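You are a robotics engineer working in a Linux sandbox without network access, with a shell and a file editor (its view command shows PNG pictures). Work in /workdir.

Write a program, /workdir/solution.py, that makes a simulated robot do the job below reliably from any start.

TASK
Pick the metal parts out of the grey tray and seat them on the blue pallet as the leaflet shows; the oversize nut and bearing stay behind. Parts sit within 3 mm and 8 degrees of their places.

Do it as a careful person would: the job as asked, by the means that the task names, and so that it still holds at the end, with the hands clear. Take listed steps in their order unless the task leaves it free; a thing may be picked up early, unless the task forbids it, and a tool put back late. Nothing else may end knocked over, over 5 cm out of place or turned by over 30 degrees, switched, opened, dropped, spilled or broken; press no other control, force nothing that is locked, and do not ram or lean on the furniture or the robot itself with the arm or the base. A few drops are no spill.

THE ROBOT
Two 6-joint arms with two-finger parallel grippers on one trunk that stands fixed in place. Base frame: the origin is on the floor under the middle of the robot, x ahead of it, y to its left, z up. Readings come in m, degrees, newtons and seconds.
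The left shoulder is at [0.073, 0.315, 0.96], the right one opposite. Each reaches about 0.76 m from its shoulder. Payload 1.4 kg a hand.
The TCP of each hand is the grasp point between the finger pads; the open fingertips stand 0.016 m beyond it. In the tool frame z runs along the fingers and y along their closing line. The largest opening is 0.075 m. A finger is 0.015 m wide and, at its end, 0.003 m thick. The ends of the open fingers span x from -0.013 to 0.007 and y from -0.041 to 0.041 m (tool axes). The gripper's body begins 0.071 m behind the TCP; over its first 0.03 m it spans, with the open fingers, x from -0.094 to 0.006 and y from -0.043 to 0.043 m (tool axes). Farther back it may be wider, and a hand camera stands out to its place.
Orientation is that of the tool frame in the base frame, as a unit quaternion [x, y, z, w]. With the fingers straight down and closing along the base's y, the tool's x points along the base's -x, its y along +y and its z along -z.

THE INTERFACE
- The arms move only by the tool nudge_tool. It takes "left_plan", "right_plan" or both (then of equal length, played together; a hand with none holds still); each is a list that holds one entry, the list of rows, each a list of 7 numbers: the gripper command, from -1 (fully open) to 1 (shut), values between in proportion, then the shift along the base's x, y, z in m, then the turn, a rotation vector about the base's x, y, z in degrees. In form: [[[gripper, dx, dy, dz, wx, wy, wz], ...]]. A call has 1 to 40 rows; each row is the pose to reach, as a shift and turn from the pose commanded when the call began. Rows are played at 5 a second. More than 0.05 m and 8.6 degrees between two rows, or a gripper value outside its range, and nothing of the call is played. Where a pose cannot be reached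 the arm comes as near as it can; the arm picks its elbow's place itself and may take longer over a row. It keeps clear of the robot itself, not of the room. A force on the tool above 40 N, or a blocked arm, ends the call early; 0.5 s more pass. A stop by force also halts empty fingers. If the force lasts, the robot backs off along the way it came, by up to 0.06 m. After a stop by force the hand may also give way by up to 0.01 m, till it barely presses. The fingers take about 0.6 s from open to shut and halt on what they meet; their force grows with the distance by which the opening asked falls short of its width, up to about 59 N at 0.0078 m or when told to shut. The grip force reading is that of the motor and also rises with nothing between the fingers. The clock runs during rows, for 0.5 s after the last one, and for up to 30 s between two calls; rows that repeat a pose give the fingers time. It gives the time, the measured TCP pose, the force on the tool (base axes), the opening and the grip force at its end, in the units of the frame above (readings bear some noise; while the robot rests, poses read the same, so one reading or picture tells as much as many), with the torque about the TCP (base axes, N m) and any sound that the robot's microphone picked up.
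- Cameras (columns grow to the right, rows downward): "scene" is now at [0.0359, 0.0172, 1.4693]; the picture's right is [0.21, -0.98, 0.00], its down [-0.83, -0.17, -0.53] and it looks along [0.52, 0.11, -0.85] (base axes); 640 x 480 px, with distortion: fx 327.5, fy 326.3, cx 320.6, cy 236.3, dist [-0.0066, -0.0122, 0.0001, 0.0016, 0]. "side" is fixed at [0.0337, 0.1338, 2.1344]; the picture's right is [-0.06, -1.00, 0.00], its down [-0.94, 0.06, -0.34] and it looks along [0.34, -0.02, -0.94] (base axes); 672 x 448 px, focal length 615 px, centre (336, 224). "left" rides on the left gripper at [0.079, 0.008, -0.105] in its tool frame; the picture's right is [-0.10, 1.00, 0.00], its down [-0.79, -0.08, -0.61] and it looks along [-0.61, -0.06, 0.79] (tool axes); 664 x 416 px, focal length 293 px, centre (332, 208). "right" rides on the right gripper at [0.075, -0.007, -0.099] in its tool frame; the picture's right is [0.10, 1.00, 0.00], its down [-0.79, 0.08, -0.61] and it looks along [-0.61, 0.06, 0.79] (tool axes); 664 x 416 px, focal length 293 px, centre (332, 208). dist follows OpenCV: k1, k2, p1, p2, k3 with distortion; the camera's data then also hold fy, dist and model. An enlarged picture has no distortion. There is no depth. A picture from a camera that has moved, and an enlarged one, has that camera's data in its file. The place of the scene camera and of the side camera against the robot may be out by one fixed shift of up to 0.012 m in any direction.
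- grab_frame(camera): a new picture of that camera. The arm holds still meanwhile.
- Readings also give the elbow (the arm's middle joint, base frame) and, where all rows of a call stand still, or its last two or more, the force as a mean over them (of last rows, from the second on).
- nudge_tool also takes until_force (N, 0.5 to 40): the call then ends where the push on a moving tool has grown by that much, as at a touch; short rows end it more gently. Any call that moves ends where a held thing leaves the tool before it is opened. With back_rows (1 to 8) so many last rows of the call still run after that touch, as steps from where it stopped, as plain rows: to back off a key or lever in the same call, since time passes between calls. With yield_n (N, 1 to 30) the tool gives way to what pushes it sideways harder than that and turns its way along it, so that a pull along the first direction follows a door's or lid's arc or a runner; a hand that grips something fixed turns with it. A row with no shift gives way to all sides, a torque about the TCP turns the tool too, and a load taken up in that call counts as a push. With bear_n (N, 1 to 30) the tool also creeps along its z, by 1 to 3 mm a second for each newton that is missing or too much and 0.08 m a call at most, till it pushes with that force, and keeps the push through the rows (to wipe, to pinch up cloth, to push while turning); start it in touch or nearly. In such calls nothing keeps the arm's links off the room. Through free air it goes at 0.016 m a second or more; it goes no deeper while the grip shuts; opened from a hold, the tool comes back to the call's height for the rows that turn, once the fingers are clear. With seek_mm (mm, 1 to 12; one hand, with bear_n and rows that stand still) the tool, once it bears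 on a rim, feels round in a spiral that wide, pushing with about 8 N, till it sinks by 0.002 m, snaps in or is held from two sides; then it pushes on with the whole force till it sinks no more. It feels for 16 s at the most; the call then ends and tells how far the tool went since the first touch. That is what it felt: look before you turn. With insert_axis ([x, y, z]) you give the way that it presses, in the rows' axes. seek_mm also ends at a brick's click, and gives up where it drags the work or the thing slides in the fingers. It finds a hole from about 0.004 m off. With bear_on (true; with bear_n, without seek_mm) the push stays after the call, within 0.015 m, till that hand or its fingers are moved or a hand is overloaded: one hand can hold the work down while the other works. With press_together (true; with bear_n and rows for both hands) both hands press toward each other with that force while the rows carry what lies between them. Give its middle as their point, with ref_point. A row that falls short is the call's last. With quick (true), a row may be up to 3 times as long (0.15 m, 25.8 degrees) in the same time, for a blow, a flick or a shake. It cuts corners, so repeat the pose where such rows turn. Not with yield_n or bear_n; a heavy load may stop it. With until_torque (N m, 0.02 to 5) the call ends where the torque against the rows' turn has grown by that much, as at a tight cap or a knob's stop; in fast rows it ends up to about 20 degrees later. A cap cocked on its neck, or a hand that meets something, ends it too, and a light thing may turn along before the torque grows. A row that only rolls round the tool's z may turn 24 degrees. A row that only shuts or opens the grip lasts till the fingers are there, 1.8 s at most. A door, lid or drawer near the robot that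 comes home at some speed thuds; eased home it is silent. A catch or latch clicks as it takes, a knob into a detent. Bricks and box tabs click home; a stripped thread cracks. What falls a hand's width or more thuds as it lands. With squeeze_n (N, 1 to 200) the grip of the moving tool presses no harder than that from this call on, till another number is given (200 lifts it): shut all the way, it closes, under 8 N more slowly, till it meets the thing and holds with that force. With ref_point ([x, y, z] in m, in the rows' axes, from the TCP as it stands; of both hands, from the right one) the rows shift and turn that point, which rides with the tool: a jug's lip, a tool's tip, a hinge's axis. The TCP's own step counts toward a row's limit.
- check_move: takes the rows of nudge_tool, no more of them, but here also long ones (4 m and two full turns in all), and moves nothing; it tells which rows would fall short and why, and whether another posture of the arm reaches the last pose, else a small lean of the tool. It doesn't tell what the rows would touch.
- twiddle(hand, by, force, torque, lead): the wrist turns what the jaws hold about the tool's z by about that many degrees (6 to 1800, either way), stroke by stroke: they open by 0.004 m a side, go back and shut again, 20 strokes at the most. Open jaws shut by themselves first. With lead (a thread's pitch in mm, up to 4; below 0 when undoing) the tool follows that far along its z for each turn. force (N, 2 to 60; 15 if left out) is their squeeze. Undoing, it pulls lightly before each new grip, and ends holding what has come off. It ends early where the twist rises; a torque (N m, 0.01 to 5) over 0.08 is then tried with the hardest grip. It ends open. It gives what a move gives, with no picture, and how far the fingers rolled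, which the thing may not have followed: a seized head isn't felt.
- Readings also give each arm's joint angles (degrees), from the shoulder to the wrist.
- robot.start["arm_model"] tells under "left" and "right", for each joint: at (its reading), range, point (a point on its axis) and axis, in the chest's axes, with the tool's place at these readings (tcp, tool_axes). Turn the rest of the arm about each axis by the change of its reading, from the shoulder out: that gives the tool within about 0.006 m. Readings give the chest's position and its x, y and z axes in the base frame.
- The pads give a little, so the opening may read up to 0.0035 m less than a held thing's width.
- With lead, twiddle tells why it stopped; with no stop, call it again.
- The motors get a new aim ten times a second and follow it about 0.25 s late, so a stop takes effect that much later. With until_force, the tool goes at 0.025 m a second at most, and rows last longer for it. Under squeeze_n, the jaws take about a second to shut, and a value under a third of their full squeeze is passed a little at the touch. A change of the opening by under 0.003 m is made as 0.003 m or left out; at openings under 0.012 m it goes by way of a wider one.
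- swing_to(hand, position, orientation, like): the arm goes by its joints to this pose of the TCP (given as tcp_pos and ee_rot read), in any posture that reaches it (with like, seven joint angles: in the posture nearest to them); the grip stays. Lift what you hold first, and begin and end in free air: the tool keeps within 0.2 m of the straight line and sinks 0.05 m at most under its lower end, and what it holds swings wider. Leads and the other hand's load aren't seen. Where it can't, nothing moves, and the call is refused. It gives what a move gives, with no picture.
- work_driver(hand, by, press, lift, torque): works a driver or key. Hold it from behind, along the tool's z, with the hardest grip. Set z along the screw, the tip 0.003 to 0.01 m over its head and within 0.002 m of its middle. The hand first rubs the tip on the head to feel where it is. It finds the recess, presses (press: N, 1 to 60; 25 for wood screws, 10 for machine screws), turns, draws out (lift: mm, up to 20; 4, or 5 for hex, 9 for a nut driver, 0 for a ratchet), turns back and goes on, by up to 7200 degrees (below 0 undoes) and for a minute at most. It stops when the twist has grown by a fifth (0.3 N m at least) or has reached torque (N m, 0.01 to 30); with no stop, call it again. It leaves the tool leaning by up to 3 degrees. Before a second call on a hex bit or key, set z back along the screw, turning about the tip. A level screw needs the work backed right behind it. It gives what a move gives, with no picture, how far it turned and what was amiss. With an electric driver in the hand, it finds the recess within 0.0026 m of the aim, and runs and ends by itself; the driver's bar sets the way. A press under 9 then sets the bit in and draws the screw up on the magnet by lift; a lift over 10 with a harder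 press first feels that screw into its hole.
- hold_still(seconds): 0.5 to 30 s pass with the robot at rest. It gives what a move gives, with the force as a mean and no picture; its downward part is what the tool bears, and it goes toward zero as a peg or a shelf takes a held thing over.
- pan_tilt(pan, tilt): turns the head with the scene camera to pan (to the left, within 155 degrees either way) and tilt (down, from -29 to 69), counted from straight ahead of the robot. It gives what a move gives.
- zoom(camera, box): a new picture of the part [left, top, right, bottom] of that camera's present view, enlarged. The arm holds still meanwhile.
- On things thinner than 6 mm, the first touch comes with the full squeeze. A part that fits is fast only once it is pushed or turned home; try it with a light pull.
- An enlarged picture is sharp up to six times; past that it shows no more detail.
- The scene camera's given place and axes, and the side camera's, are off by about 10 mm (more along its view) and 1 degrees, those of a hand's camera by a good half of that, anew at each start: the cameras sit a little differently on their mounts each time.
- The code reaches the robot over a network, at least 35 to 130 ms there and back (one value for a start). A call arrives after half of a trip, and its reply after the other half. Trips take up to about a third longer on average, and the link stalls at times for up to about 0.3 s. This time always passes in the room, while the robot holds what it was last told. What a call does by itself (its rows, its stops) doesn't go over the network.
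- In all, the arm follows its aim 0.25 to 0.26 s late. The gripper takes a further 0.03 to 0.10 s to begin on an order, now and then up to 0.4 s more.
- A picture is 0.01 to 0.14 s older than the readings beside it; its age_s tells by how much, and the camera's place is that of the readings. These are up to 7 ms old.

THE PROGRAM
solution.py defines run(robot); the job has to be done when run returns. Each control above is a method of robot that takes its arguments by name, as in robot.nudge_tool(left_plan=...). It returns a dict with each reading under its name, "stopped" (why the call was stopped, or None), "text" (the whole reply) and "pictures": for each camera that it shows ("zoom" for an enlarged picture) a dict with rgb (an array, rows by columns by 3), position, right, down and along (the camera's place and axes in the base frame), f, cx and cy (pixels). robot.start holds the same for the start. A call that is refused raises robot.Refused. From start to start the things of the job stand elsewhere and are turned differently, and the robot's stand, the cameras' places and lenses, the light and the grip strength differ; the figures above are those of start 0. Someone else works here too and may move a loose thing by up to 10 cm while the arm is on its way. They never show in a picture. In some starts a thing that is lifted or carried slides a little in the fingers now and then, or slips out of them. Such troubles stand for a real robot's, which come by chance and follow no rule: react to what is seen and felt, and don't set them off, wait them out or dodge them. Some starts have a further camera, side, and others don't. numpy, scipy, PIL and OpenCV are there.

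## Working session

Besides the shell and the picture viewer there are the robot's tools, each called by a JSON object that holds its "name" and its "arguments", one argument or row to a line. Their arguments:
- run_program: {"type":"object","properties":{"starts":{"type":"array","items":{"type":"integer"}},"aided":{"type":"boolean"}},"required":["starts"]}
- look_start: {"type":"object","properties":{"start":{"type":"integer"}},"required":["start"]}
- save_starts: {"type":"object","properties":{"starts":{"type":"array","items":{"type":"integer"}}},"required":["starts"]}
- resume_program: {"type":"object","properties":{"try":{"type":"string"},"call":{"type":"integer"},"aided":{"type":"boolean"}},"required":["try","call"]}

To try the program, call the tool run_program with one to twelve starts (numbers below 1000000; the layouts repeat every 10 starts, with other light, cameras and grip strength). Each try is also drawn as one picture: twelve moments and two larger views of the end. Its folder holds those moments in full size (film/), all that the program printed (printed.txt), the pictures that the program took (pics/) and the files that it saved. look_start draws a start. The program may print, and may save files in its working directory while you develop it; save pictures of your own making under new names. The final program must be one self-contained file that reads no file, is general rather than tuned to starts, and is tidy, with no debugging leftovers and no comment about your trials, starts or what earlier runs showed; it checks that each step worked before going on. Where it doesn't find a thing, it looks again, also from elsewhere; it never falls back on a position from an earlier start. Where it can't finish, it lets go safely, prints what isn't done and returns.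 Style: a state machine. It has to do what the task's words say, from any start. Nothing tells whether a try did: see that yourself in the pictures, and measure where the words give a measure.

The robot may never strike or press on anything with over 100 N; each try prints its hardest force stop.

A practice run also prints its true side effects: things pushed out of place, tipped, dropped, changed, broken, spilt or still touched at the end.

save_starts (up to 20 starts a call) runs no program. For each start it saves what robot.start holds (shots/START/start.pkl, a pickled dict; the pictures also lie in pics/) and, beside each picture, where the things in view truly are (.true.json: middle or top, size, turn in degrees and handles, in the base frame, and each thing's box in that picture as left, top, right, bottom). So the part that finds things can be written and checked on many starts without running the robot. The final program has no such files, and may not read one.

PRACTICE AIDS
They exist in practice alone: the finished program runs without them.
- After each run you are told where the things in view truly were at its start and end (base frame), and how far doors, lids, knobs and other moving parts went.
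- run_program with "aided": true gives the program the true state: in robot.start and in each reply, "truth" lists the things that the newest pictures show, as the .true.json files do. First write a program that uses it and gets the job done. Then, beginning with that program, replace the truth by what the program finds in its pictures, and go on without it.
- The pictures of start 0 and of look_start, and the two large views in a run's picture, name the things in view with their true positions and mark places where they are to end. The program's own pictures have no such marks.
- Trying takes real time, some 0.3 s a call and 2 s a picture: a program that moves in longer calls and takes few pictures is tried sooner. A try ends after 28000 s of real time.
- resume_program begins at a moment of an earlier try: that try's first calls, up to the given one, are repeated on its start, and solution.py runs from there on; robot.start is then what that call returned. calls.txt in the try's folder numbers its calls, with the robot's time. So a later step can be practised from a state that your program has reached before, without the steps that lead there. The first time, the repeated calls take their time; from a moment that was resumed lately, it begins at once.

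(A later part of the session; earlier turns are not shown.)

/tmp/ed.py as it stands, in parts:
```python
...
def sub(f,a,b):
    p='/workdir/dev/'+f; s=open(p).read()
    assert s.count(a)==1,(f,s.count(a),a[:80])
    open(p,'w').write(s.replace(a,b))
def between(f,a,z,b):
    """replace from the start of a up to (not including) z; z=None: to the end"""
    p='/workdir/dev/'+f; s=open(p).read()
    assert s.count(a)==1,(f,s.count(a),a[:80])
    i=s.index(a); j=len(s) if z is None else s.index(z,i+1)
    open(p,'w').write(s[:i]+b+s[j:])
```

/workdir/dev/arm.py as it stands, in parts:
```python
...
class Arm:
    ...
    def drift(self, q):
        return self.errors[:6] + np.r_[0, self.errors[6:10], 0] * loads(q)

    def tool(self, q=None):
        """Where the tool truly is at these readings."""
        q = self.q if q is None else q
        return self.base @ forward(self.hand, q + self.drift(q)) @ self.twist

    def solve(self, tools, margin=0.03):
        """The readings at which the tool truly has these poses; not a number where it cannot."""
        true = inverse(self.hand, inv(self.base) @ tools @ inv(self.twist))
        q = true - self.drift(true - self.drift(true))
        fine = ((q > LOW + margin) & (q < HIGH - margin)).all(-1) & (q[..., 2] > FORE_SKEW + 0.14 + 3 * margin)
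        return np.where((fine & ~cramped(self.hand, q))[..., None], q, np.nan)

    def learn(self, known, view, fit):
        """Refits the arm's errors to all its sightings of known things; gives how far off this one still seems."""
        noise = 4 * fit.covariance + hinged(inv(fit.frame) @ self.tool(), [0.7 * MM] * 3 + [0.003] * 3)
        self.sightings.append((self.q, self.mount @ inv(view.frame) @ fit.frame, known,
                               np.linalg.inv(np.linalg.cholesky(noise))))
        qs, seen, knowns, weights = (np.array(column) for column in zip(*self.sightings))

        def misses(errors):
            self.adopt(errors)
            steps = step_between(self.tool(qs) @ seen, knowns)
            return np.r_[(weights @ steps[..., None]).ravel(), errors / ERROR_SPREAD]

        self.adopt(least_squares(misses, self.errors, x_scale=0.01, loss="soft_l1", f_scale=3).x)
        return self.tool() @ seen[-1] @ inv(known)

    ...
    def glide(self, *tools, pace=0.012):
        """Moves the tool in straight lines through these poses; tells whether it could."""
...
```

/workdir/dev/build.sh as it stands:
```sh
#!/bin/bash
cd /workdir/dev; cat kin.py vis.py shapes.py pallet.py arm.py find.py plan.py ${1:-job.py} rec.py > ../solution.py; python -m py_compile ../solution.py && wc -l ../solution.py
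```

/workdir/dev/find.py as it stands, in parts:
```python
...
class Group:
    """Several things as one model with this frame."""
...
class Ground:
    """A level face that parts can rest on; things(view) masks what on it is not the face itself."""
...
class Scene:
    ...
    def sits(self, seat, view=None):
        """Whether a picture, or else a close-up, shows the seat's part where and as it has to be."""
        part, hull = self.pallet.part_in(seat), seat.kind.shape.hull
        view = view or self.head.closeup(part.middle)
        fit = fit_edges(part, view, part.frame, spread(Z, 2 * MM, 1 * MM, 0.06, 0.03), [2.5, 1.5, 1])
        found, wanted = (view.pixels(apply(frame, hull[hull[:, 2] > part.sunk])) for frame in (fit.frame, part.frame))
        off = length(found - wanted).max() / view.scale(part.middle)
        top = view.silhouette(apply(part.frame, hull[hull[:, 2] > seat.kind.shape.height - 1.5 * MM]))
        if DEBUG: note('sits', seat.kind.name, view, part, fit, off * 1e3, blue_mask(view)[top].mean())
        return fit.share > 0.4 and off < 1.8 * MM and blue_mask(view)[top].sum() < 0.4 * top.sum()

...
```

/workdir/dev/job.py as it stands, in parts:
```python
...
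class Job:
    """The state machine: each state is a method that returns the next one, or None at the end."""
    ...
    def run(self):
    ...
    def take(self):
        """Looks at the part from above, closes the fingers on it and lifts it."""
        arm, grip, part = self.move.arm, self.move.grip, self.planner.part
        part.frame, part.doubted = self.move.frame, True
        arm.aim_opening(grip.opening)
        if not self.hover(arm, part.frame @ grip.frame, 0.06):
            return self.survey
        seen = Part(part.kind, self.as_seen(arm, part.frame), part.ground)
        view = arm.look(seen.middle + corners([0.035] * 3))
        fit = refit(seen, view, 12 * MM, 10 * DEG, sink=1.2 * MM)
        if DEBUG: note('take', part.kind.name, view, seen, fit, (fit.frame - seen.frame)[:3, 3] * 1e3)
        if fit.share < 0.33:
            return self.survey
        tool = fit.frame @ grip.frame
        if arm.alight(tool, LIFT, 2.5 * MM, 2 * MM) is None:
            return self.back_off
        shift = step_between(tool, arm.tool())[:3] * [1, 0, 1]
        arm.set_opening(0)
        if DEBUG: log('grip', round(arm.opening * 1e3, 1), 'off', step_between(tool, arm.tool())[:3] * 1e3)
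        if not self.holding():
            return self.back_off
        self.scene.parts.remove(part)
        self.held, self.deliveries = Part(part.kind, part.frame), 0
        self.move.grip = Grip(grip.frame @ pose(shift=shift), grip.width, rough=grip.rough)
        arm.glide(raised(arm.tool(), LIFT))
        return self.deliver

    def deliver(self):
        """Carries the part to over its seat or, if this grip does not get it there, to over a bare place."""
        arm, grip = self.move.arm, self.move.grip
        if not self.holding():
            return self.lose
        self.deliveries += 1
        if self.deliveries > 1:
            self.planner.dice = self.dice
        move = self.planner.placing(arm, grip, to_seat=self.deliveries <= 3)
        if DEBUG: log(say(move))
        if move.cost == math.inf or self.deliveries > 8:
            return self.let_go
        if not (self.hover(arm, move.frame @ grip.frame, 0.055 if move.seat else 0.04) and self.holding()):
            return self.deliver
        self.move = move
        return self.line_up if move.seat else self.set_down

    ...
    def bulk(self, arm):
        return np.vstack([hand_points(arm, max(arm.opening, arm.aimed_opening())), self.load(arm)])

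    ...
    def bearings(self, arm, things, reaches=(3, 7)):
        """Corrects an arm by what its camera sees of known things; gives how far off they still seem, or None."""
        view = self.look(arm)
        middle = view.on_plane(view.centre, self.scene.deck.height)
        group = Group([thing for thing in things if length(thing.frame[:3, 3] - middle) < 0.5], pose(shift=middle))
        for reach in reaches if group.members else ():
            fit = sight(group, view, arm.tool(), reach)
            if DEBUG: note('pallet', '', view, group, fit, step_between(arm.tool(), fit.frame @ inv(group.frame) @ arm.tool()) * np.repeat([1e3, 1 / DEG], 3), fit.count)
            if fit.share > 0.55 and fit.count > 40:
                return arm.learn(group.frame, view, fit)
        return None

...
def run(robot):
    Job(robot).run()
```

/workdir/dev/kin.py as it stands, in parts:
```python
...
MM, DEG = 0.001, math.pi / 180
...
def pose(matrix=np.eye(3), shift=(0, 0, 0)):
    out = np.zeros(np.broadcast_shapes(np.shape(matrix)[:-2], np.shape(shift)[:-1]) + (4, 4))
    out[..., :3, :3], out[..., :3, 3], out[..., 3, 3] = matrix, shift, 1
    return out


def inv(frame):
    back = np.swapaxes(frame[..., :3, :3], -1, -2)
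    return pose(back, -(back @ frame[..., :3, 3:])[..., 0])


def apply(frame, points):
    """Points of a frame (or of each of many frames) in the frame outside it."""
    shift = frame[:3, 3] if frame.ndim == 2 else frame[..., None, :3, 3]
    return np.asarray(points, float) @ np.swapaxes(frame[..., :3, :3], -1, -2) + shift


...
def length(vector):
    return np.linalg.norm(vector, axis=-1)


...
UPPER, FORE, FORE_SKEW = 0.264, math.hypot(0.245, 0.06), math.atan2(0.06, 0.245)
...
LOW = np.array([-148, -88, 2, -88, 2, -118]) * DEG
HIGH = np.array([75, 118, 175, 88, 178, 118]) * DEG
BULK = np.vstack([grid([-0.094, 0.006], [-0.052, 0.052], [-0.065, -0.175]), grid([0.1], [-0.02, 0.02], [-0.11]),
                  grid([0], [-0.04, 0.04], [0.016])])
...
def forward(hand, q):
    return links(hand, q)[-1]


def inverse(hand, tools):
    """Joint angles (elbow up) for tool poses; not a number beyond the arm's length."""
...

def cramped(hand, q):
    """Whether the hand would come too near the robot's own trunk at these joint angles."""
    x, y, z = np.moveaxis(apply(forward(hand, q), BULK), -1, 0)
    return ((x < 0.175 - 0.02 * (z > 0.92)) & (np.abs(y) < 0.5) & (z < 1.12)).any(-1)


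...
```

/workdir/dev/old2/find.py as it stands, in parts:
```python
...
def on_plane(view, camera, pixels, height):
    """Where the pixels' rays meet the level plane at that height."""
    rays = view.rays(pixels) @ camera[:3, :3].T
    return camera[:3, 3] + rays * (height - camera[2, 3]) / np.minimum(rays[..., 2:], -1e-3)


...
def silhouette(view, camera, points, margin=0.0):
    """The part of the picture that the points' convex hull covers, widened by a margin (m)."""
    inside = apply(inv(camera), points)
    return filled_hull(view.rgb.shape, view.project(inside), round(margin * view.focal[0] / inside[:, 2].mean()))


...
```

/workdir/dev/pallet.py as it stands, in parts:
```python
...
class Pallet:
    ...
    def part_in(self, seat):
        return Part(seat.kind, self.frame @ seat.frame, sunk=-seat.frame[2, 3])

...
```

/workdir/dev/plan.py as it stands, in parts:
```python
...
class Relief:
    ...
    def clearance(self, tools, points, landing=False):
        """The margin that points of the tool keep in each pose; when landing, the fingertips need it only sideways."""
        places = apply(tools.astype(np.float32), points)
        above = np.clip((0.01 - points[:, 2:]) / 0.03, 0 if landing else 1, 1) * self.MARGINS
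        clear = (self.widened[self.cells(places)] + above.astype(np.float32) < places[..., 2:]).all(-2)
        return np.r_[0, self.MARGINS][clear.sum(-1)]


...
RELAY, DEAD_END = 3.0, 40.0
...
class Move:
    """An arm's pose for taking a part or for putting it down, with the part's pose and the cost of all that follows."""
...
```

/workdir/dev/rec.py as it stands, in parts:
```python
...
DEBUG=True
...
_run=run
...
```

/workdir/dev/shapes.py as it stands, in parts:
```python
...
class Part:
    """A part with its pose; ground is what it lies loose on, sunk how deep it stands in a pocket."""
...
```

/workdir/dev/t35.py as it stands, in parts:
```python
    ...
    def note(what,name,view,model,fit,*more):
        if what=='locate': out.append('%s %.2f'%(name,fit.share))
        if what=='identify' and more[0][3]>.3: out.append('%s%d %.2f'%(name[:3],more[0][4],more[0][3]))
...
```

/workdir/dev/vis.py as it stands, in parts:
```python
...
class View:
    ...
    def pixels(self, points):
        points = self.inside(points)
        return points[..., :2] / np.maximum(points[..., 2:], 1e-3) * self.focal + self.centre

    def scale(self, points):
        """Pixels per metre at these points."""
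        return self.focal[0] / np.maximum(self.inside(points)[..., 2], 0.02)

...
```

```bash
cd /workdir/dev; cat shapes.py pallet.py rec.py; cat lg.py judge.py ed.py
```

```text
# ---------------------------------------------------------------- the parts' shapes

MARCH = np.cumsum(np.linspace(0.3, 3.2, 34)) * MM


class Solid:
    """A part in its own frame: z is up when it is seated, the origin is the middle of its foot."""

    def unhidden(self, edges, eye):
        index = np.flatnonzero(edges.seen)
        points = edges.points[index]
        ray = points[:, None] + unit(eye - points)[:, None] * MARCH[:, None]
        edges.seen = edges.seen.copy()
        edges.seen[index] = ~self.contains(ray).any(1)
        return edges


class Turned(Solid):
    """A solid of revolution; profile is its section (radius, height in mm), counter-clockwise."""

    def __init__(self, profile, marks=(), plain=(), count=40):
        self.profile = np.array(profile, float) * MM
        self.marks, self.plain, self.count = marks, plain, count
        self.radius, self.height = self.profile.max(0)
        rings = [circle(radius, 16)[0] + height * Z for radius, height in self.profile]
        self.hull, self.pieces = np.vstack(rings), [np.vstack(pair) for pair in zip(rings, rings[1:])]
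        section = np.zeros((int(self.height * 1e4) + 3, int(self.radius * 1e4) + 3), np.uint8)
        cv2.fillPoly(section, [np.round(self.profile * 1e4).astype(np.int32) + [0, 1]], 1)
        self.section = cv2.erode(section, np.ones((3, 3), np.uint8)).astype(bool)

    def contains(self, points):
        rows = np.clip(points[..., 2] * 1e4 + 1.5, 0, self.section.shape[0] - 1).astype(int)
        columns = np.minimum(np.hypot(points[..., 0], points[..., 1]) * 1e4 + 0.5, self.section.shape[1] - 1)
        return self.section[rows, columns.astype(int)]

    def edges(self, eye):
        edges = Edges()
        runs = np.roll(self.profile, -1, 0) - self.profile
        _, out = circle(1, self.count)
        along = np.cross(Z, out)
        for i, (radius, height) in enumerate(self.profile):
            if radius > 0 and i not in self.plain:
                points = radius * out + height * Z
                faces = [facing(points, run[1] * out - run[0] * Z, eye) for run in (runs[i - 1], runs[i])]
                widths = [face * np.linalg.norm(run) for face, run in zip(faces, (runs[i - 1], runs[i]))]
                outline = faces[0] * faces[1] < 0
                edges.add(points, along, out, ANY, (outline & (np.maximum(*faces) > 0.08))
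                          | (np.minimum(*widths) > 0.35 * MM), np.where(outline, 1.0, 0.6))
            if abs(runs[i][0]) < 1e-7 and runs[i][1] > 4 * MM:
                points, side = flanks(eye, radius, height + MM, height + runs[i][1] - MM, int(runs[i][1] / MM / 1.5))
                edges.add(points, Z, side, ANY, math.hypot(eye[0], eye[1]) > 2 * radius)
        for radius, height, look in self.marks:
            edges.add((radius * out + height * Z) * MM, along, out, look, True, 1.5)
        return self.unhidden(edges.done(), eye)

    def gleam(self, eye, up):
        """For one that lies on its side: the points that mirror the room above, and points just outside its outline."""
        inner, outer = [], []
        _, out = circle(1, 36)
        for (radius, low), (other, high) in zip(self.profile, self.profile[1:]):
            if radius == other and high > low + 0.5 * MM:
                toward = unit(eye - (low + high) / 2 * Z)
                shows = out[(out @ toward > 0.3) & (2 * (out @ toward) * (out @ up) - toward @ up > 0.25)]
                heights = np.linspace(low, high, int((high - low) / MM / 2) + 2)[:, None, None] * Z
                inner.append((radius * shows + heights).reshape(-1, 3))
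                outer.append(flanks(eye, radius + 1.5 * MM, low, high, len(heights))[0])
        return np.vstack(inner), np.vstack(outer)


class Key(Solid):
    def __init__(self, *sizes):
        self.length, self.width, self.height, self.chamfer = np.array(sizes) * MM
        self.radius = self.length / 2
        self.hull = np.vstack([stadium(self.length, self.width, 6)[0] + z * Z for z in (0, self.height)])
        self.pieces = [self.hull]

    def contains(self, points):
        beyond = np.maximum(np.abs(points[..., 0]) - (self.length - self.width) / 2, 0)
        depth = self.width / 2 - np.hypot(beyond, points[..., 1])
        level = self.height / 2 - np.abs(points[..., 2] - self.height / 2)
        return (np.minimum(depth, level) > 1e-4) & (depth + level > self.chamfer + 1e-4)

    def edges(self, eye):
        edges = Edges()
        rim, out = stadium(self.length, self.width, 18)
        along, c = np.cross(Z, out), self.chamfer
        for up, level in ((Z, self.height * Z), (-Z, 0 * Z)):
            flat, wall = facing(rim + level, up, eye), facing(rim + level, out, eye)
            edges.add(rim + level - c * out, along, out, ANY, flat > 0.08)
            edges.add(rim + level - c * up, along, out, ANY, (wall > 0.08) & (flat < 0.08))
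        for end in (-1, 1):
            middle = end * X * (self.length - self.width) / 2
            points, side = flanks(eye - middle, self.width / 2, 2 * MM, self.height - 2 * MM, 6)
            edges.add(points + middle, Z, side, ANY, side[:, 0] * end > 0)
        return self.unhidden(edges.done(), eye)


class Nut(Solid):
    def __init__(self, flats, height, face, slope, mouth, bore):
        self.flats, self.height, self.face, self.mouth, self.bore = np.array([flats, height, face, mouth, bore]) * MM
        self.slope = slope
        self.radius = self.flats / math.sqrt(3)
        self.normals = circle(1, 6)[1]
        self.hull = np.vstack([hexagon(self.flats, 2, 0)[0] + z * Z for z in (0, self.height)])
        self.pieces = [self.hull]

    def contains(self, points):
        radius = np.hypot(points[..., 0], points[..., 1])
        level = self.height / 2 - np.abs(points[..., 2] - self.height / 2) - 1e-4
        cut = np.maximum(np.maximum((radius - self.face) * self.slope, self.mouth - radius), 0)
        return ((points @ self.normals.T).max(-1) < self.flats / 2 - 1e-4) & (radius > self.bore) & (level > cut)

    def edges(self, eye):
        edges = Edges()
        rim, out = hexagon(self.flats, 9, 0.8 * MM)
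        drop = np.maximum(np.linalg.norm(rim, axis=1, keepdims=True) - self.face, 0) * self.slope
        mouth, radial = circle(self.mouth, 32)
        for up, level in ((Z, self.height * Z), (-Z, 0 * Z)):
            edges.add(rim + level - drop * up, np.cross(Z, out), out, ANY)
            edges.add(mouth + level, np.cross(Z, radial), radial, ANY, (eye - level) @ up > 0, 0.6)
        for turn in np.arange(6) * math.pi / 3:
            side = rot(turn * Z) @ X
            points = side * self.radius + np.linspace(2.5 * MM, self.height - 2.5 * MM, 6)[:, None] * Z
            walls = [facing(points, rot(k * math.pi / 6 * Z) @ side, eye) for k in (-1, 1)]
            edges.add(points, Z, side, ANY, np.maximum(*walls) > 0.1, np.where(walls[0] * walls[1] < 0, 1.0, 0.4))
        return self.unhidden(edges.done(), eye)


def ring(bore, radius, height, inner, outer):
    """The section of a ring with these chamfers."""
    return [(bore + inner, 0), (radius - outer, 0), (radius, outer), (radius, height - outer), (radius - outer, height),
            (bore + inner, height), (bore, height - inner), (bore, inner)]


class Kind:
    """A sort of part.

    count: how many of it the kit has. rests: the tips about its x (degrees) at which it lies still, the usual one first.
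    sides: how many turns about its axis look alike (0 for a round part). hue: its green over its red, None for steel.
    holds: for each way to take it, the closing line's turn from its y (degrees), the width between the pads and the
    fingertips' height over its foot (mm).
    """

    def __init__(self, name, count, shape, rests, sides=0, hue=None, holds=()):
        self.name, self.count, self.shape, self.rests = name, count, shape, np.radians(rests)
        self.sides, self.hue, self.holds = sides, hue, holds
        self.middle = shape.height / 2 * Z
        self.turns = pose(about(Z, np.linspace(0, 2 * math.pi, sides or 24, endpoint=False)))

    def resting(self, tip, yaws, places):
        """Its poses when it touches the ground at this tip, its middle over these points of the ground."""
        axes = about(X, tip)
        height = ((self.middle - self.shape.hull) @ axes[2]).max()
        return pose(about(Z, yaws) @ axes, places + height * Z) @ pose(shift=-self.middle)


KINDS = {kind.name: kind for kind in (
    Kind("screw", 2, Turned([(0, 0), (5, 0), (6, 1), (6, 45), (9, 45), (9, 56), (8, 57), (5.4, 57), (5.4, 51), (0, 51)],
                            plain=(3, 7, 8)), [86.2, 180], holds=[(0, 18, 44)]),
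    Kind("bush", 2, Turned([(8.3, 0), (14.7, 0), (15, 0.3), (15, 2.8), (14.7, 3.1), (11, 3.1), (11, 24.8), (10.8, 25),
                            (8.2, 25), (8, 24.8), (8, 0.3)]), [0, 100.3, 180], hue=0.57, holds=[(0, 22, 9)]),
    Kind("collar", 2, Turned(ring(10, 16, 14, 0.8, 0.75)), [0, 90], hue=0.88, holds=[(0, 32, 4)]),
    Kind("pulley", 1, Turned([(5, 0), (19, 0), (19, 1), (17, 1), (17, 14), (19, 14), (19, 15), (11.2, 15), (11.2, 25.5),
                              (10.7, 26), (5.65, 26), (5, 25.35)], plain=(3, 4)), [0, 90, 127, 180], holds=[(0, 22, 17)]),
    Kind("bearing", 1, Turned(ring(10, 23.5, 14, 0.85, 1), marks=[(13.95, 14, BLUE_IN), (19.95, 14, BLUE_OUT)]), [0, 90],
         hue=0.36, holds=[(0, 47, 6.5)]),
    Kind("nut", 2, Nut(24, 13, 10.7, 0.5, 7.9, 7), [0, 90], 6, holds=[(0, 24, 6)]),
    Kind("key", 2, Key(56, 20, 12, 0.6), [0, 90], 2, holds=[(0, 20, 5), (90, 56, 5)]),
    Kind("oversize nut", 1, Nut(32, 18, 14.8, 0.53, 10.9, 9.6), [0], 6),
    Kind("oversize bearing", 1, Turned(ring(15, 27.5, 13, 1, 1), marks=[(19, 13, BRIGHT_IN), (24, 13, DARK_IN)]), [0]))}


class Part:
    """A part with its pose; ground is what it lies loose on, sunk how deep it stands in a pocket."""

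    def __init__(self, kind, frame, ground=None, sunk=0.0):
        self.kind, self.frame, self.ground, self.sunk = kind, frame, ground, sunk
        self.handled = self.doubted = False

    @property
    def middle(self):
        return apply(self.frame, self.kind.middle)

    @property
    def up(self):
        return self.frame[2, :3]

    def edges(self, eye):
        """Its edges; its walls mirror the ground, so their outlines count for little."""
        edges = self.kind.shape.edges(eye)
        if self.sunk:
            edges.seen = edges.seen & (edges.points[:, 2] > self.sunk)
        if self.ground or self.sunk:
            heights = edges.points @ self.up
            faint = (heights < heights.min() + 1.6 * MM) | (np.abs(edges.along @ self.up) > 0.9)
            edges.weight = edges.weight * np.where(faint, 0.3, 1.0)
        return edges

    def cover(self, view, margin=0.0):
        return np.any([view.silhouette(apply(self.frame, piece), margin) for piece in self.kind.shape.pieces], 0)

# ---------------------------------------------------------------- the pallet and the tray

class Seat:
    """A place on the pallet: a pin (radius, height) or a pocket (outline, depth), in the pallet's frame."""

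    def __init__(self, kind, x, y, pin=None, pocket=None):
        self.kind, self.pin, self.pocket = KINDS[kind], pin, pocket
        self.middle = np.array([x, y, 0]) * MM
        self.frame = pose(shift=self.middle - (pocket[1] if pocket else 0) * Z)
        self.entry = pin[1] if pin else pocket[1]
        self.filled = False


def leaflet_seats():
    """The seats in the order of the leaflet's steps."""
    hole, ring = (circle(6.5 * MM, 20), 18 * MM), (circle(24 * MM, 48), 5 * MM)
    six, slot = (hexagon(25 * MM, 4, 2 * MM), 5 * MM), (rectangle(57 * MM, 21 * MM, (12, 5), 3 * MM), 4 * MM)
    return [Seat("screw", -96, 54, pocket=hole), Seat("screw", -40, 54, pocket=hole),
            Seat("bush", 30, 54, pin=(7.5 * MM, 16 * MM)), Seat("bush", 92, 54, pin=(7.5 * MM, 16 * MM)),
            Seat("collar", -96, 0, pin=(9.5 * MM, 12 * MM)), Seat("collar", -40, 0, pin=(9.5 * MM, 12 * MM)),
            Seat("pulley", 26, 0, pin=(4.6 * MM, 18 * MM)), Seat("bearing", 92, 2, pocket=ring),
            Seat("nut", -98, -54, pocket=six), Seat("nut", -46, -54, pocket=six),
            Seat("key", 18, -54, pocket=slot), Seat("key", 88, -54, pocket=slot)]


class Pallet:
    """Origin in the middle of the top face, x along the long side, the label toward -y."""

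    LENGTH, WIDTH, HEIGHT = 0.26, 0.172, 0.025

    def __init__(self):
        self.seats = leaflet_seats()
        self.frame = self.view = None
        self.box = corners([self.LENGTH / 2, self.WIDTH / 2, self.HEIGHT / 2]) - self.HEIGHT / 2 * Z

    def part_in(self, seat):
        return Part(seat.kind, self.frame @ seat.frame, sunk=-seat.frame[2, 3])

    def seated(self):
        return [self.part_in(seat) for seat in self.seats if seat.filled]

    def features(self):
        """Outlines, in the room, of all that belongs on the blue face: label, pins, holes and seated parts."""
        yield apply(self.frame, corners([55 * MM, 5.5 * MM, 0]) - 78 * MM * Y)
        for seat in self.seats:
            if seat.filled:
                yield apply(self.frame @ seat.frame, seat.kind.shape.hull)
            elif seat.pin or seat.entry > 10 * MM:
                radius, height = seat.pin or (8 * MM, 0)
                yield apply(self.frame, seat.middle + np.vstack([circle(radius, 12)[0] + z * Z for z in (0, height)]))

    def posts(self):
        """What stands on the pallet, as upright cylinders: foot, radius, height."""
        for seat in self.seats:
            shape = seat.kind.shape
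            if seat.filled and isinstance(shape, Key):
                for x in (-18, 0, 18):
                    yield seat.frame[:3, 3] + x * MM * X, shape.width / 2, shape.height
            elif seat.filled:
                yield seat.frame[:3, 3], shape.radius, shape.height
            elif seat.pin:
                yield (seat.middle, *seat.pin)

    def edges(self, eye):
        edges = Edges()
        rim, out = rectangle(self.LENGTH, self.WIDTH, (40, 26), 8 * MM)
        top = facing(rim, out + Z, eye)[:, None] < 0
        edges.add(rim - 0.9 * MM * np.where(top, out, Z), np.cross(Z, out), out, BLUE_IN, facing(rim, out, eye) < 0)
        rim, out = rectangle(110 * MM, 11 * MM, (20, 3), 2 * MM)
        edges.add(rim - 78 * MM * Y, np.cross(Z, out), out, BLUE_OUT)
        for seat in self.seats:
            if not seat.filled:
                (self.pin_edges if seat.pin else self.pocket_edges)(edges, seat, eye)
        edges.done()
        for foot, radius, height in self.posts():
            own = np.linalg.norm(edges.points[:, :2] - foot[:2], axis=1) < radius + 0.1 * MM
            edges.seen = edges.seen & (own | ~behind_cylinder(edges.points, eye, foot, radius + MM, height + MM))
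        return edges

    @staticmethod
    def pin_edges(edges, seat, eye):
        (radius, height), chamfer = seat.pin, 2 * MM
        rim, out = circle(radius, 24)
        rim, along = rim + seat.middle, np.cross(Z, out)
        wall, cone = facing(rim, out, eye), facing(rim + height * Z, out + Z, eye)
        edges.add(rim, along, out, BLUE_OUT, wall > 0.1)
        edges.add(rim + (height - chamfer) * Z, along, out, BLUE_OUT, (wall < 0) & (cone > 0.05))
        edges.add(rim + height * Z - chamfer * out, along, out, BLUE_OUT, cone < -0.05)
        points, side = flanks(eye - seat.middle, radius, 2 * MM, height - 3 * MM, 5)
        edges.add(points + seat.middle, Z, side, BLUE_OUT, np.linalg.norm((eye - seat.middle)[:2]) > 0.05)

    @staticmethod
    def pocket_edges(edges, seat, eye):
        (rim, out), depth = seat.pocket
        rim, along, deep = rim + seat.middle, np.cross(Z, out), depth > 10 * MM
        wall = facing(rim, -out, eye) > 0.3
        edges.add(rim - 1.4 * MM * Z, along, out, DARK_IN, wall | (deep & (facing(rim, Z - out, eye) > 0.1)), 0.7)
        if not deep:
            edges.add(rim - depth * Z, along, out, BRIGHT_IN, wall, 0.5)


class Tray:
    """Origin in the middle of the rim's top, y along the long side."""

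    OUTER, INNER, FOAM = (0.298, 0.398), (0.2701, 0.3681), (0.2633, 0.3621)
    HEIGHT, DEPTH = 0.117, 0.053

    def __init__(self):
        self.frame = self.view = None
        self.box = corners([*np.divide(self.OUTER, 2), self.HEIGHT / 2]) - self.HEIGHT / 2 * Z

    def edges(self, eye):
        edges = Edges()
        rim, out = rectangle(*self.OUTER, (30, 40), 15 * MM)
        edges.add(rim, np.cross(Z, out), out, ANY, facing(rim, out, eye) < 0)
        rim, out = rectangle(*self.INNER, (36, 48), 10 * MM)
        edges.add(rim, np.cross(Z, out), out, DARK_IN)
        rim, out = rectangle(6.9 * MM, 17.8 * MM, (2, 4), 2 * MM)
        for middle in corners([0.1426, 0.127, 0])[::2]:
            edges.add(rim + middle, np.cross(Z, out), out, ANY)
        return edges.done()

    def hides(self, points, eye):
        """Which points of its frame the walls hide from eye: those whose line of sight crosses one below the rim."""
        crossings = points + (eye - points) * np.clip(points[:, 2:] / np.minimum(points[:, 2:] - eye[2], -1e-6), 0, 1)
        return np.not_equal(*(np.abs([points, crossings])[..., :2] < np.divide(self.INNER, 2) + MM).all(-1))

    def outline(self, sizes, depth=0.0, margin=0.0):
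        return apply(self.frame, corners([sizes[0] / 2 + margin, sizes[1] / 2 + margin, 0]) - depth * Z)

import pickle as _pk, time as _time, traceback as _tb, os as _os
np.set_printoptions(precision=1,suppress=True,linewidth=170)
DEBUG=True
_L=[]
def log(*a): _L.append('%d '%len(REC.log)+' '.join(str(x) for x in a))
def say(m):
    if m.cost==math.inf: return 'NONE'
    T=m.frame@m.grip.frame; q=m.arm.solve(T); G=m.grip.frame
    return '%s%.1f a%d t%d j6=%.0f w%d %s'%(m.arm.hand[0].upper(),m.cost,math.degrees(math.copysign(math.acos(min(1,-G[2,2])),-G[2,0])),math.copysign(math.degrees(math.acos(min(1,-T[2,2]))),-T[2,0]),q[5]/DEG,m.grip.width*1e3,('seat' if m.seat else '@%.2f,%.2f,%.2f'%tuple(m.frame[:3,3]))+(' ROUGH%d'%math.degrees(math.acos(np.clip(m.frame[2,2],-1,1))) if m.grip.rough else ''))
def note(what,name,view,model,fit,*more):
    if what in('take','held','still','sits','pallet') : REC.views.append(dict(n=len(REC.log),what=what,name=name,cam=view.frame.copy(),prior=model.frame.copy(),fit=fit.frame,share=fit.share,ground=getattr(getattr(model,'ground',None),'name',None)))
    if what in('still','sits','locate','identify'):
        REC.notes.append((len(REC.log),what,name,fit.share,more))
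        if what=='identify' or fit.share>{'still':.5,'sits':.47,'locate':.76}[what] and (what!='sits' or (more[0]<1.4 and more[1]<.3)): return
    log(' ',what,name,'%.2f'%fit.share,*[np.round(m,1) if np.ndim(m) else round(float(m),2) for m in more])
    im=(view.rgb[:,:,::-1]*255).astype('u1').copy(); E=edges_in_sight(model,view,fit.frame); U=view.pixels(apply(fit.frame,E.points)[E.seen])
    for u in U:
        if abs(u).max()<5000: cv2.circle(im,tuple(int(x) for x in u*8),6,(0,0,255),-1,cv2.LINE_AA,3)
    if what in('still','sits') and len(U): im=cv2.resize(cv2.getRectSubPix(im,(200,150),tuple(map(float,U.mean(0)))),None,fx=2,fy=2)
    cv2.imwrite('n%04d_%s_%s.jpg'%(len(REC.log),what,name.replace(' ','')),im)
class Rec:
    def __init__(s,r):
        s.r=r; s.start=r.start; s.Refused=r.Refused; s.log=[]; s.t0=_time.time(); s.notes=[]; s.views=[]
    def __getattr__(s,name):
        def f(**k):
            a=getattr(s.r,name)(**k)
            b=dict(a); b['pictures']={c:{x:y for x,y in p.items() if x!='rgb'} for c,p in a.get('pictures',{}).items()}
            s.log.append((name,k,b))
            if a.get('stopped'): log('[stopped]',a['stopped'])
            if 'out of reach' in a.get('text',''): log('[reach]',[l[55:150] for l in a['text'].split('\n') if 'out of reach' in l])
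            if 'sound' in a or 'thud' in a.get('text',''): log('[sound]',a.get('sound'),[l for l in a['text'].split('\n') if 'thud' in l])
            if len(s.log)>LIMIT: raise SystemExit
            return a
        return f
    def save(s):
        _pk.dump(dict(start=s.start,log=s.log,notes=s.notes,views=s.views),open('rec.pkl','wb')); open('log.txt','w').write('\n'.join(_L)+'\n')
_run=run
LIMIT=1500
def run(robot):
    global REC
    REC=Rec(robot)
    try: _run(REC)
    except SystemExit: print('LIMIT')
    finally:
        REC.save(); print('real',round(_time.time()-REC.t0),'cpu',round(_time.process_time()))
# terse log: one line a move; only odd values are shown in full
import sys,re
import numpy as np
def vec(s):
    m=re.search(r'\[([^\]]*)\]',s); return np.array([float(x) for x in m.group(1).split()]) if m else None
def f(v): return '['+' '.join('%.0f'%x for x in v)+']'
for run in sys.argv[1].split(','):
  lo,hi=(int(sys.argv[2]),int(sys.argv[3])) if len(sys.argv)>2 else (0,10**6)
  out=[];print('==',run)
  for l in open('/workdir/runs/%s/log.txt'%run):
    n,_,t=l.strip().partition(' '); t=re.sub(' +',' ',t).strip()
    if not n.isdigit() or not lo<=int(n)<=hi: continue
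    w=t.split()
    if re.search(r'[LR][0-9.]+ a-?\d+ t',t) or t.endswith('NONE'):
        out.append(('\n%s '%n if not re.match(r'[LR][0-9.]+ |NONE',t) else '> ')+re.sub(r' w\d+','',t).replace('j6=','j'))
    elif len(w)==1 and w[0] in('survey','choose','take','deliver','back_off','insert','set_down','line_up','prepare','approach'): pass
    elif w[0]=='miss':
        v=vec(t); out.append('m'+f(v) if np.linalg.norm(v)>5 else '.')
    elif w[0]=='take': out.append('T'+w[2][1:]+(f(vec(t)) if np.linalg.norm(vec(t))>5 else ''))
    elif w[0]=='held': out.append('H'+w[2][1:]+(f(vec(t)) if abs(vec(t)).max()>3 else ''))
    elif w[0] in('pallet','tray'): out.append(w[0][0].upper()+w[1][1:]+(f(vec(t)) if abs(vec(t)).max()>5 else ''))
    elif w[0]=='grip': out.append('g'+w[1]+(f(vec(t)) if abs(vec(t)).max()>3 else ''))
    elif w[0] in('in','wiggled','down'): out.append(w[0][0]+'%.0f'%vec(t)[2])
    else: out.append('|'+t[:70]+'|')
  print(' '.join(out).replace('. .','..').replace('. .','..'))
import pickle,sys,glob,numpy as np
SEATS=[('screw',-96,54,.7755),('screw',-40,54,.7755),('bush',30,54,.7775),('bush',92,54,.7775),('collar',-96,0,.772),('collar',-40,0,.772),('pulley',26,0,.778),('ball bearing',92,2,.767),('steel nut',-98,-54,.7665),('steel nut',-46,-54,.7665),('key',18,-54,.767),('key',88,-54,.767)]
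for f in sorted(glob.glob('/workdir/runs/%s/rec.pkl'%sys.argv[1])):
    R=pickle.load(open(f,'rb')); T=[l[2]['truth'] for l in R['log'] if l[2].get('truth') and l[0]=='grab_frame' and l[1]['camera']=='scene']
    if not T: continue
    first,last=T[0],T[-1]; P=[t for t in last if 'pallet' in t['name']]
    if not P: print(f,'no pallet'); continue
    P=P[0]; a=np.radians(P['yaw']+90+180); best=None
    for a in np.radians(P['yaw']+np.array([0,90,180,270])):
        Rm=np.array([[np.cos(a),-np.sin(a)],[np.sin(a),np.cos(a)]]); out=[]
        for n,x,y,z in SEATS:
            p=np.r_[P['centre'][:2]+Rm@[x/1e3,y/1e3],z]; c=[t for t in last if n in t['name']]
            t=min(c,key=lambda t:np.linalg.norm(t['centre']-p)) if c else None
            out.append((n,np.linalg.norm(t['centre']-p)*1e3 if t else 999,t['tilt'] if t else 0,(t['centre'][2]-z)*1e3 if t else 0))
        s=sum(min(o[1],30) for o in out)
        if best is None or s<best[0]: best=(s,out)
    bad=['%s %.0fmm z%+.0f t%d'%(o[0],o[1],o[3],o[2]) for o in best[1] if o[1]>2.6 or min(o[2],180-o[2] if o[0] in('collar','ball bearing','steel nut','key') else 999)>5]
    moved=['%s moved %.0f'%(t['name'],np.linalg.norm(np.subtract(t['centre'],u['centre']))*1e3) for t in first for u in last if t['name']==u['name'] and any(w in t['name'] for w in('pallet','tray','oversize','leaflet')) and np.linalg.norm(np.subtract(t['centre'],u['centre']))>.003]
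    print(f.split('/')[-2],'calls',len(R['log']),'OK' if not bad else 'BAD',bad,moved,open(f[:-7]+'printed.txt').read().strip().replace('\n',' ')[-130:])
import sys
def sub(f,a,b):
    p='/workdir/dev/'+f; s=open(p).read()
    assert s.count(a)==1,(f,s.count(a),a[:80])
    open(p,'w').write(s.replace(a,b))
def between(f,a,z,b):
    """replace from the start of a up to (not including) z; z=None: to the end"""
    p='/workdir/dev/'+f; s=open(p).read()
    assert s.count(a)==1,(f,s.count(a),a[:80])
    i=s.index(a); j=len(s) if z is None else s.index(z,i+1)
    open(p,'w').write(s[:i]+b+s[j:])
```

```bash
cd /workdir/dev; python lg.py 021_start22 330 520 | cut -c1-220 | head -150
```

```text
== 021_start22
> L3.3 a52 t52 j-9 seat H.76 > L3.5 a53 t53 j2 seat H.74 > L9.4 a54 t-31 j21 @0.28,0.42,0.75 P.00 P.17[-34 17 16 -1 -1 -1] d-3 
368 screw L6.9 a50 t-36 j22 @0.28,0.42,0.75 P.48 P.53 T.87 . g16.5 > L3.7 a50 t50 j-9 seat H.74 > L3.3 a49 t49 j3 seat H.74 > L4.2 a49 t49 j-9 seat H.72 > L11.7 a49 t-36 j12 @0.25,0.38,0.75 P.00 P.26[-21 12 30 -2 -1 -1] 
424 screw L5.8 a54 t-31 j13 @0.24,0.38,0.75 P.48 P.14[-27 20 28 -3 2 -3] T.88 . g16.5 > L3.7 a54 t55 j14 seat H.70 > L3.3 a54 t54 j14 seat H.69 > L2.8 a54 t54 j14 seat H.67 > L8.9 a54 t-32 j3 @0.24,0.39,0.75 P.47[-6 10 1
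475 screw L5.2 a54 t-31 j3 @0.24,0.39,0.75 P.57 T.86 ..... g16.5 > L3.4 a54 t55 j3 seat H.70 > L3.3 a54 t54 j-8 seat H.75 > L3.5 a55 t55 j25 seat H.68 > L9.7 a56 t-29 j-43 @0.26,0.28,0.75 |ROUTE LACKS 0.6| > L10.7 a56 t-
```

```bash
cd /workdir/dev; python lg.py 021_start22 470 620 | fold -w 220 | head -60; ls ../runs/021_start22 | grep -v '^n0' | head -20
```

```text
== 021_start22

475 screw L5.2 a54 t-31 j3 @0.24,0.39,0.75 P.57 T.86 ..... g16.5 > L3.4 a54 t55 j3 seat H.70 > L3.3 a54 t54 j-8 seat H.75 > L3.5 a55 t55 j25 seat H.68 > L9.7 a56 t-29 j-43 @0.26,0.28,0.75 |ROUTE LACKS 0.6| > L10.7 a56 t-
29 j-43 @0.24,0.31,0.75 |ROUTE LACKS 0.6| > L10.5 a56 t-29 j-43 @0.24,0.31,0.75 |ROUTE LACKS 0.6| > L10.0 a56 t-29 j-39 @0.24,0.28,0.75 |ROUTE LACKS 0.6| > L9.5 a56 t-29 j-39 @0.24,0.28,0.75 |ROUTE LACKS 0.6| > L9.5 a56 
t-29 j-43 @0.26,0.28,0.75 |let_go| |[sound] None ['heard: thud, thud']| |[sound] None ['heard: thud, thud']| |search| P.84 |swept pallet ('screw', 86) 0.14 [ 450.6 -122.3 780.2]| P.87 P.85 P.84 |swept table None 0.0 [755
.2 38.1 755.2]| P.82 |swept table None 0.0 [ 732.3 -232.3 755.2]| |swept table None 0.0 [718.3 -80. 755.2]| |swept table None 0.0 [ 725.2 -353.8 755.2]| 
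557 screw 0 NONE 
560 bush R2.3 a32 t31 j10 @0.50,0.11,0.81 P.81 T.89 m[2 2 15] 
574 bush R2.3 a32 t32 j-1 @0.50,0.11,0.81 P.81 T.91 m[3 1 16] 
588 bush R3.9 a32 t32 j-0 @0.50,0.11,0.81 P.82 T.89 .. g20.6 > R1.7 a32 t31 j-33 seat H.89 P.93 H.86 P.87 . i-0 
616 bush L3.2 a32 t31 j7 @0.57,0.28,0.81 P.70
calls.txt
film
film.png
log.txt
n1006_pallet_.jpg
n1007_take_key.jpg
n1014_pallet_.jpg
n1028_pallet_.jpg
n1029_take_key.jpg
n1036_held_key.jpg
n1037_pallet_.jpg
n1039_held_key.jpg
n1040_pallet_.jpg
pics
printed.txt
rec.pkl
solution.py
```

```bash
cd /workdir/dev; mkdir -p old5; cp *.py old5/; cat > /tmp/e1.py <<'EOF'
from ed import *
sub('kin.py','''def cramped(hand, q):
    """Whether the hand would come too near the robot's own trunk at these joint angles."""
    x, y, z = np.moveaxis(apply(forward(hand, q), BULK), -1, 0)
    return ((x < 0.175 - 0.02 * (z > 0.92)) & (np.abs(y) < 0.5) & (z < 1.12)).any(-1)
''','''def within_range(q, margin):
    """Whether joint angles keep this margin to their limits, and a wider one to a straight elbow."""
    return ((q > LOW + margin) & (q < HIGH - margin)).all(-1) & (q[..., 2] > FORE_SKEW + 0.14 + 3 * margin)


def cramped(hand, q, margin=0.0):
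    """Whether the hand would come too near the robot's own trunk at these joint angles."""
    x, y, z = np.moveaxis(apply(forward(hand, q), BULK), -1, 0)
    return ((x < 0.175 + margin - 0.02 * (z > 0.92)) & (np.abs(y) < 0.5) & (z < 1.12)).any(-1)
''')
between('arm.py','''        true = inverse(self.hand, inv(self.base)''','''    def learn(''','''        bent = inverse(self.hand, inv(self.base) @ tools @ inv(self.twist))
        q = bent - self.drift(bent - self.drift(bent))
        fine = within_range(q, margin) & within_range(inverse(self.hand, tools), margin)
        return np.where((fine & ~cramped(self.hand, q, 0.4 * margin))[..., None], q, np.nan)

''')
sub('job.py','''        middle = view.on_plane(view.centre, self.scene.deck.height)
        group = Group([thing for thing in things if length(thing.frame[:3, 3] - middle) < 0.5], pose(shift=middle))
''','''        middle = np.r_[arm.tool()[:2, 3], self.scene.deck.height]
        group = Group([thing for thing in things if length(thing.frame[:3, 3] - middle) < 0.6], pose(shift=middle))
''')
sub('find.py','''        part, hull = self.pallet.part_in(seat), seat.kind.shape.hull
''','''        part, shape = self.pallet.part_in(seat), seat.kind.shape
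''')
between('find.py','''        found, wanted = (view.pixels(apply(frame, hull''','''        if DEBUG: note('sits\'''','''        found, wanted = (apply(frame, shape.hull[shape.hull[:, 2] > shape.height - 1.5 * MM]) for frame in (fit.frame, part.frame))
        off, top = length(view.pixels(found) - view.pixels(wanted)).max() / view.scale(part.middle), view.silhouette(wanted)
''')
sub('job.py','''        self.relief = self.planner = self.move = self.held = self.goal = None
''','''        self.relief = self.planner = self.move = self.held = self.origin = self.goal = None
''')
sub('job.py','''        self.held, self.deliveries = Part(part.kind, part.frame), 0
''','''        self.held, self.origin, self.deliveries = Part(part.kind, part.frame), part.frame, 0
''')
sub('job.py','''        if move.cost == math.inf or self.deliveries > 8:
            return self.let_go
''','''        if self.deliveries > 9:
            return self.let_go
        if move.cost == math.inf or self.deliveries > 7:
            move = Move(DEAD_END, arm, grip, self.origin)
''')
sub('job.py','''        """Carries the part to over its seat or, if this grip does not get it there, to over a bare place."""''','''        """Carries the part to over its seat or, if this grip does not get it there, to over a bare place or its old one."""''')
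sub('job.py','''        ground = min((self.scene.foam, self.scene.table), key=lambda ground: abs(ground.height - frame[2, 3]))
        part = Part(self.held.kind, frame, ground)
''','''        foot = apply(frame, self.held.kind.shape.hull)[:, 2].min()
        part = Part(self.held.kind, frame, min(self.scene.grounds, key=lambda ground: abs(ground.height - foot)))
''')
sub('job.py','''        arm.glide(tools[np.argmin(self.planner.relief.clearance(tools, self.bulk(arm)) > 0)])
''','''        free = (self.planner.relief.clearance(tools, self.bulk(arm)) > 0) & ~np.isnan(arm.solve(tools, 0.0)[:, 0])
        arm.glide(tools[max(np.argmin(free) - 1, 0)])
''')
sub('job.py','''        for ground in (self.scene.foam, self.scene.deck, self.scene.table):
''','''        for ground in self.scene.grounds:
''')
sub('find.py','''        self.foam, self.deck, self.table = (Ground("tray", self.on_foam), Ground("pallet", self.on_deck),
                                            Ground("table", self.on_table))
''','''        self.grounds = Ground("tray", self.on_foam), Ground("pallet", self.on_deck), Ground("table", self.on_table)
        self.foam, self.deck, self.table = self.grounds
''')
sub('find.py','''        for ground, view in ((self.foam, self.tray.view), (self.deck, self.pallet.view), (self.table, self.head.whole)):
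''','''        for ground, view in zip(self.grounds, (self.tray.view, self.pallet.view, self.head.whole)):
''')
sub('rec.py',"views=s.views),","views=s.views,arms=[dict(hand=a.hand,sightings=a.sightings,mount=a.mount,errors=a.errors) for a in JOB.arms]),")
sub('rec.py',"    global REC\n","    global REC,JOB\n")
sub('rec.py',"    try: _run(REC)\n","    JOB=Job(REC)\n    try: JOB.run()\n")
EOF
PYTHONPATH=. python /tmp/e1.py && ./build.sh; cat cmds.py; cat rp.py | head -40; cat t35.py | head -40; grep -n "table" ../start0/pics/000_scene.json | head
```

```text
2093 ../solution.py
exec(open('/workdir/dev/base.py').read())
def commands(run):
    """rows: hand, call, q, command, previous q, previous command, last row's step of the command, width"""
    R=pickle.load(open('/workdir/runs/%s/rec.pkl'%run,'rb')); out=[]
    rd=lambda b,h:np.radians(np.delete(b[h+'_joint angles'],2))
    C={h:None for h in SIDE}; Q={h:rd(R['start'],h) for h in SIDE}
    for i,(n,k,b) in enumerate(R['log']):
        if n=='swing_to':
            h=k['hand']; C[h]=None if b['stopped'] else pose(Rotation.from_quat(k['orientation']).as_matrix(),k['position']); Q[h]=rd(b,h)
        if n=='nudge_tool':
            h='left' if 'left_plan' in k else 'right'; rows=np.array(k[h+'_plan'][0])
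            if b['stopped'] or 'out of reach' in b['text']: C[h]=None
            if C[h] is not None:
                T=pose(rot(np.radians(rows[:,4:]))@C[h][:3,:3],C[h][:3,3]+rows[:,1:4]); path=inverse(h,np.r_[[C[h]],T]); C[h]=T[-1]
                out.append(dict(h=h,i=i+1,q=rd(b,h),c=path[-1],q0=Q[h],path=path,w=b[h+'_gripper_width']))
            Q[h]=rd(b,h)
    return out
# replay(folder, hooks): runs the folder's own program on its recording; hooks(ns,r) may patch it
import sys,os
exec(open('/workdir/dev/base.py').read())
class Stop(BaseException): pass
def replay(folder,hooks,until=10**9):
    folder='/workdir/runs/'+folder; os.makedirs('/tmp/rp',exist_ok=True); os.chdir('/tmp/rp')
    ns={}; exec(open(folder+'/solution.py').read(),ns); r=Replay(folder)
    ns['note']=lambda *a:None; ns['log']=lambda *a:None; hooks(ns,r)
    reply=r.reply
    def rep(i):
        if i>=until: raise Stop
        return reply(i)
    r.reply=rep; job=ns['Job'](r); ns['job']=job
    try: job.run()
    except Stop: pass
    np.set_printoptions(precision=2)
    return ns,job,r
# first survey offline: serves zooms from the recorded ones (nearest box)
exec(open('base.py').read())
np.set_printoptions(precision=2)
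for s in sys.argv[1].split(','):
    r=Replay('/workdir/runs/'+s); i0=[i for i,l in enumerate(r.log) if l[0]=='pan_tilt'][0]
    class L:
        def call(_,name,**k):
            if name=='grab_frame': return r.reply(i0+1)
            c=[i for i in range(i0+1,min(i0+18,len(r.log))) if r.log[i][0]=='zoom' and r.log[i][1]['camera']=='scene']
            return r.reply(min(c,key=lambda i:np.abs(np.subtract(r.log[i][1]['box'],k['box'])).sum()))
    DEBUG=True; out=[]
    def note(what,name,view,model,fit,*more):
        if what=='locate': out.append('%s %.2f'%(name,fit.share))
        if what=='identify' and more[0][3]>.3: out.append('%s%d %.2f'%(name[:3],more[0][4],more[0][3]))
    def log(*a): out.append(' '.join(map(str,a)))
    sc=Scene(Head(L())); t=time.time()
    if len(sys.argv)>2: ok=sc.find_level(sc.head.look())
    else: ok=sc.survey([])
    print(s,ok,'%.0fs'%(time.time()-t),len(sc.parts),[k.name for k in sc.missing()] if len(sys.argv)<3 else '',', '.join(out))
```

View /tmp/m.png

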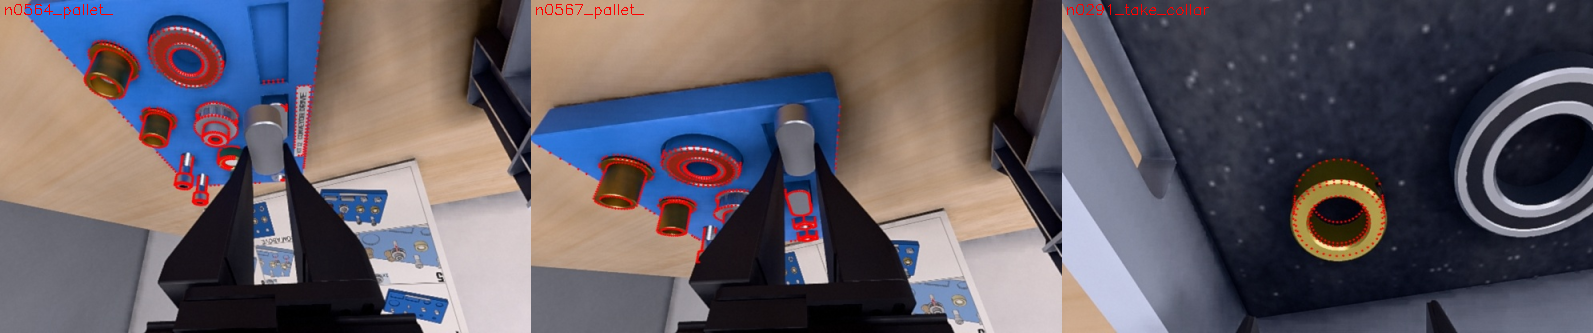

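```bash
cd /workdir/dev; awk '$1>=283 && $1<=300' ../runs/021_start28/log.txt | cut -c1-150
```

```text
287 choose
287 collar L3.6 a11 t12 j6=23 w32 @0.53,0.07,0.81
287 take
290   pallet  0.84 [-0.6 -1.1  4.3 -0.6  1.2  0.2] 644.67
291   take collar 0.45 [12.7 -4.4  0.5]
292 miss [0.1 1.5 2.5]
293 miss [ 0.6 -1.4  1.4]
294 grip 29.8 off [-0.2 -2.4 -1.1]
295 deliver
295 L3.1 a11 t11 j6=18 w32 @0.31,-0.13,0.74
296 SETTLE False [-0.   0.  -1.2  3.1 -0.1  0.1]
297 deliver
297 L4.5 a11 t11 j6=15 w32 @0.31,-0.08,0.74
299 set_down
300   pallet  0.87 [1.3 0.2 0.2 0.1 0.1 0.1] 110.72
```

```bash
cd /workdir/dev; sed -i 's/fit = refit(seen, view, 12 \* MM, 10 \* DEG/fit = refit(seen, view, 16 * MM, 10 * DEG/' job.py; ./build.sh
```

```text
2093 ../solution.py
```

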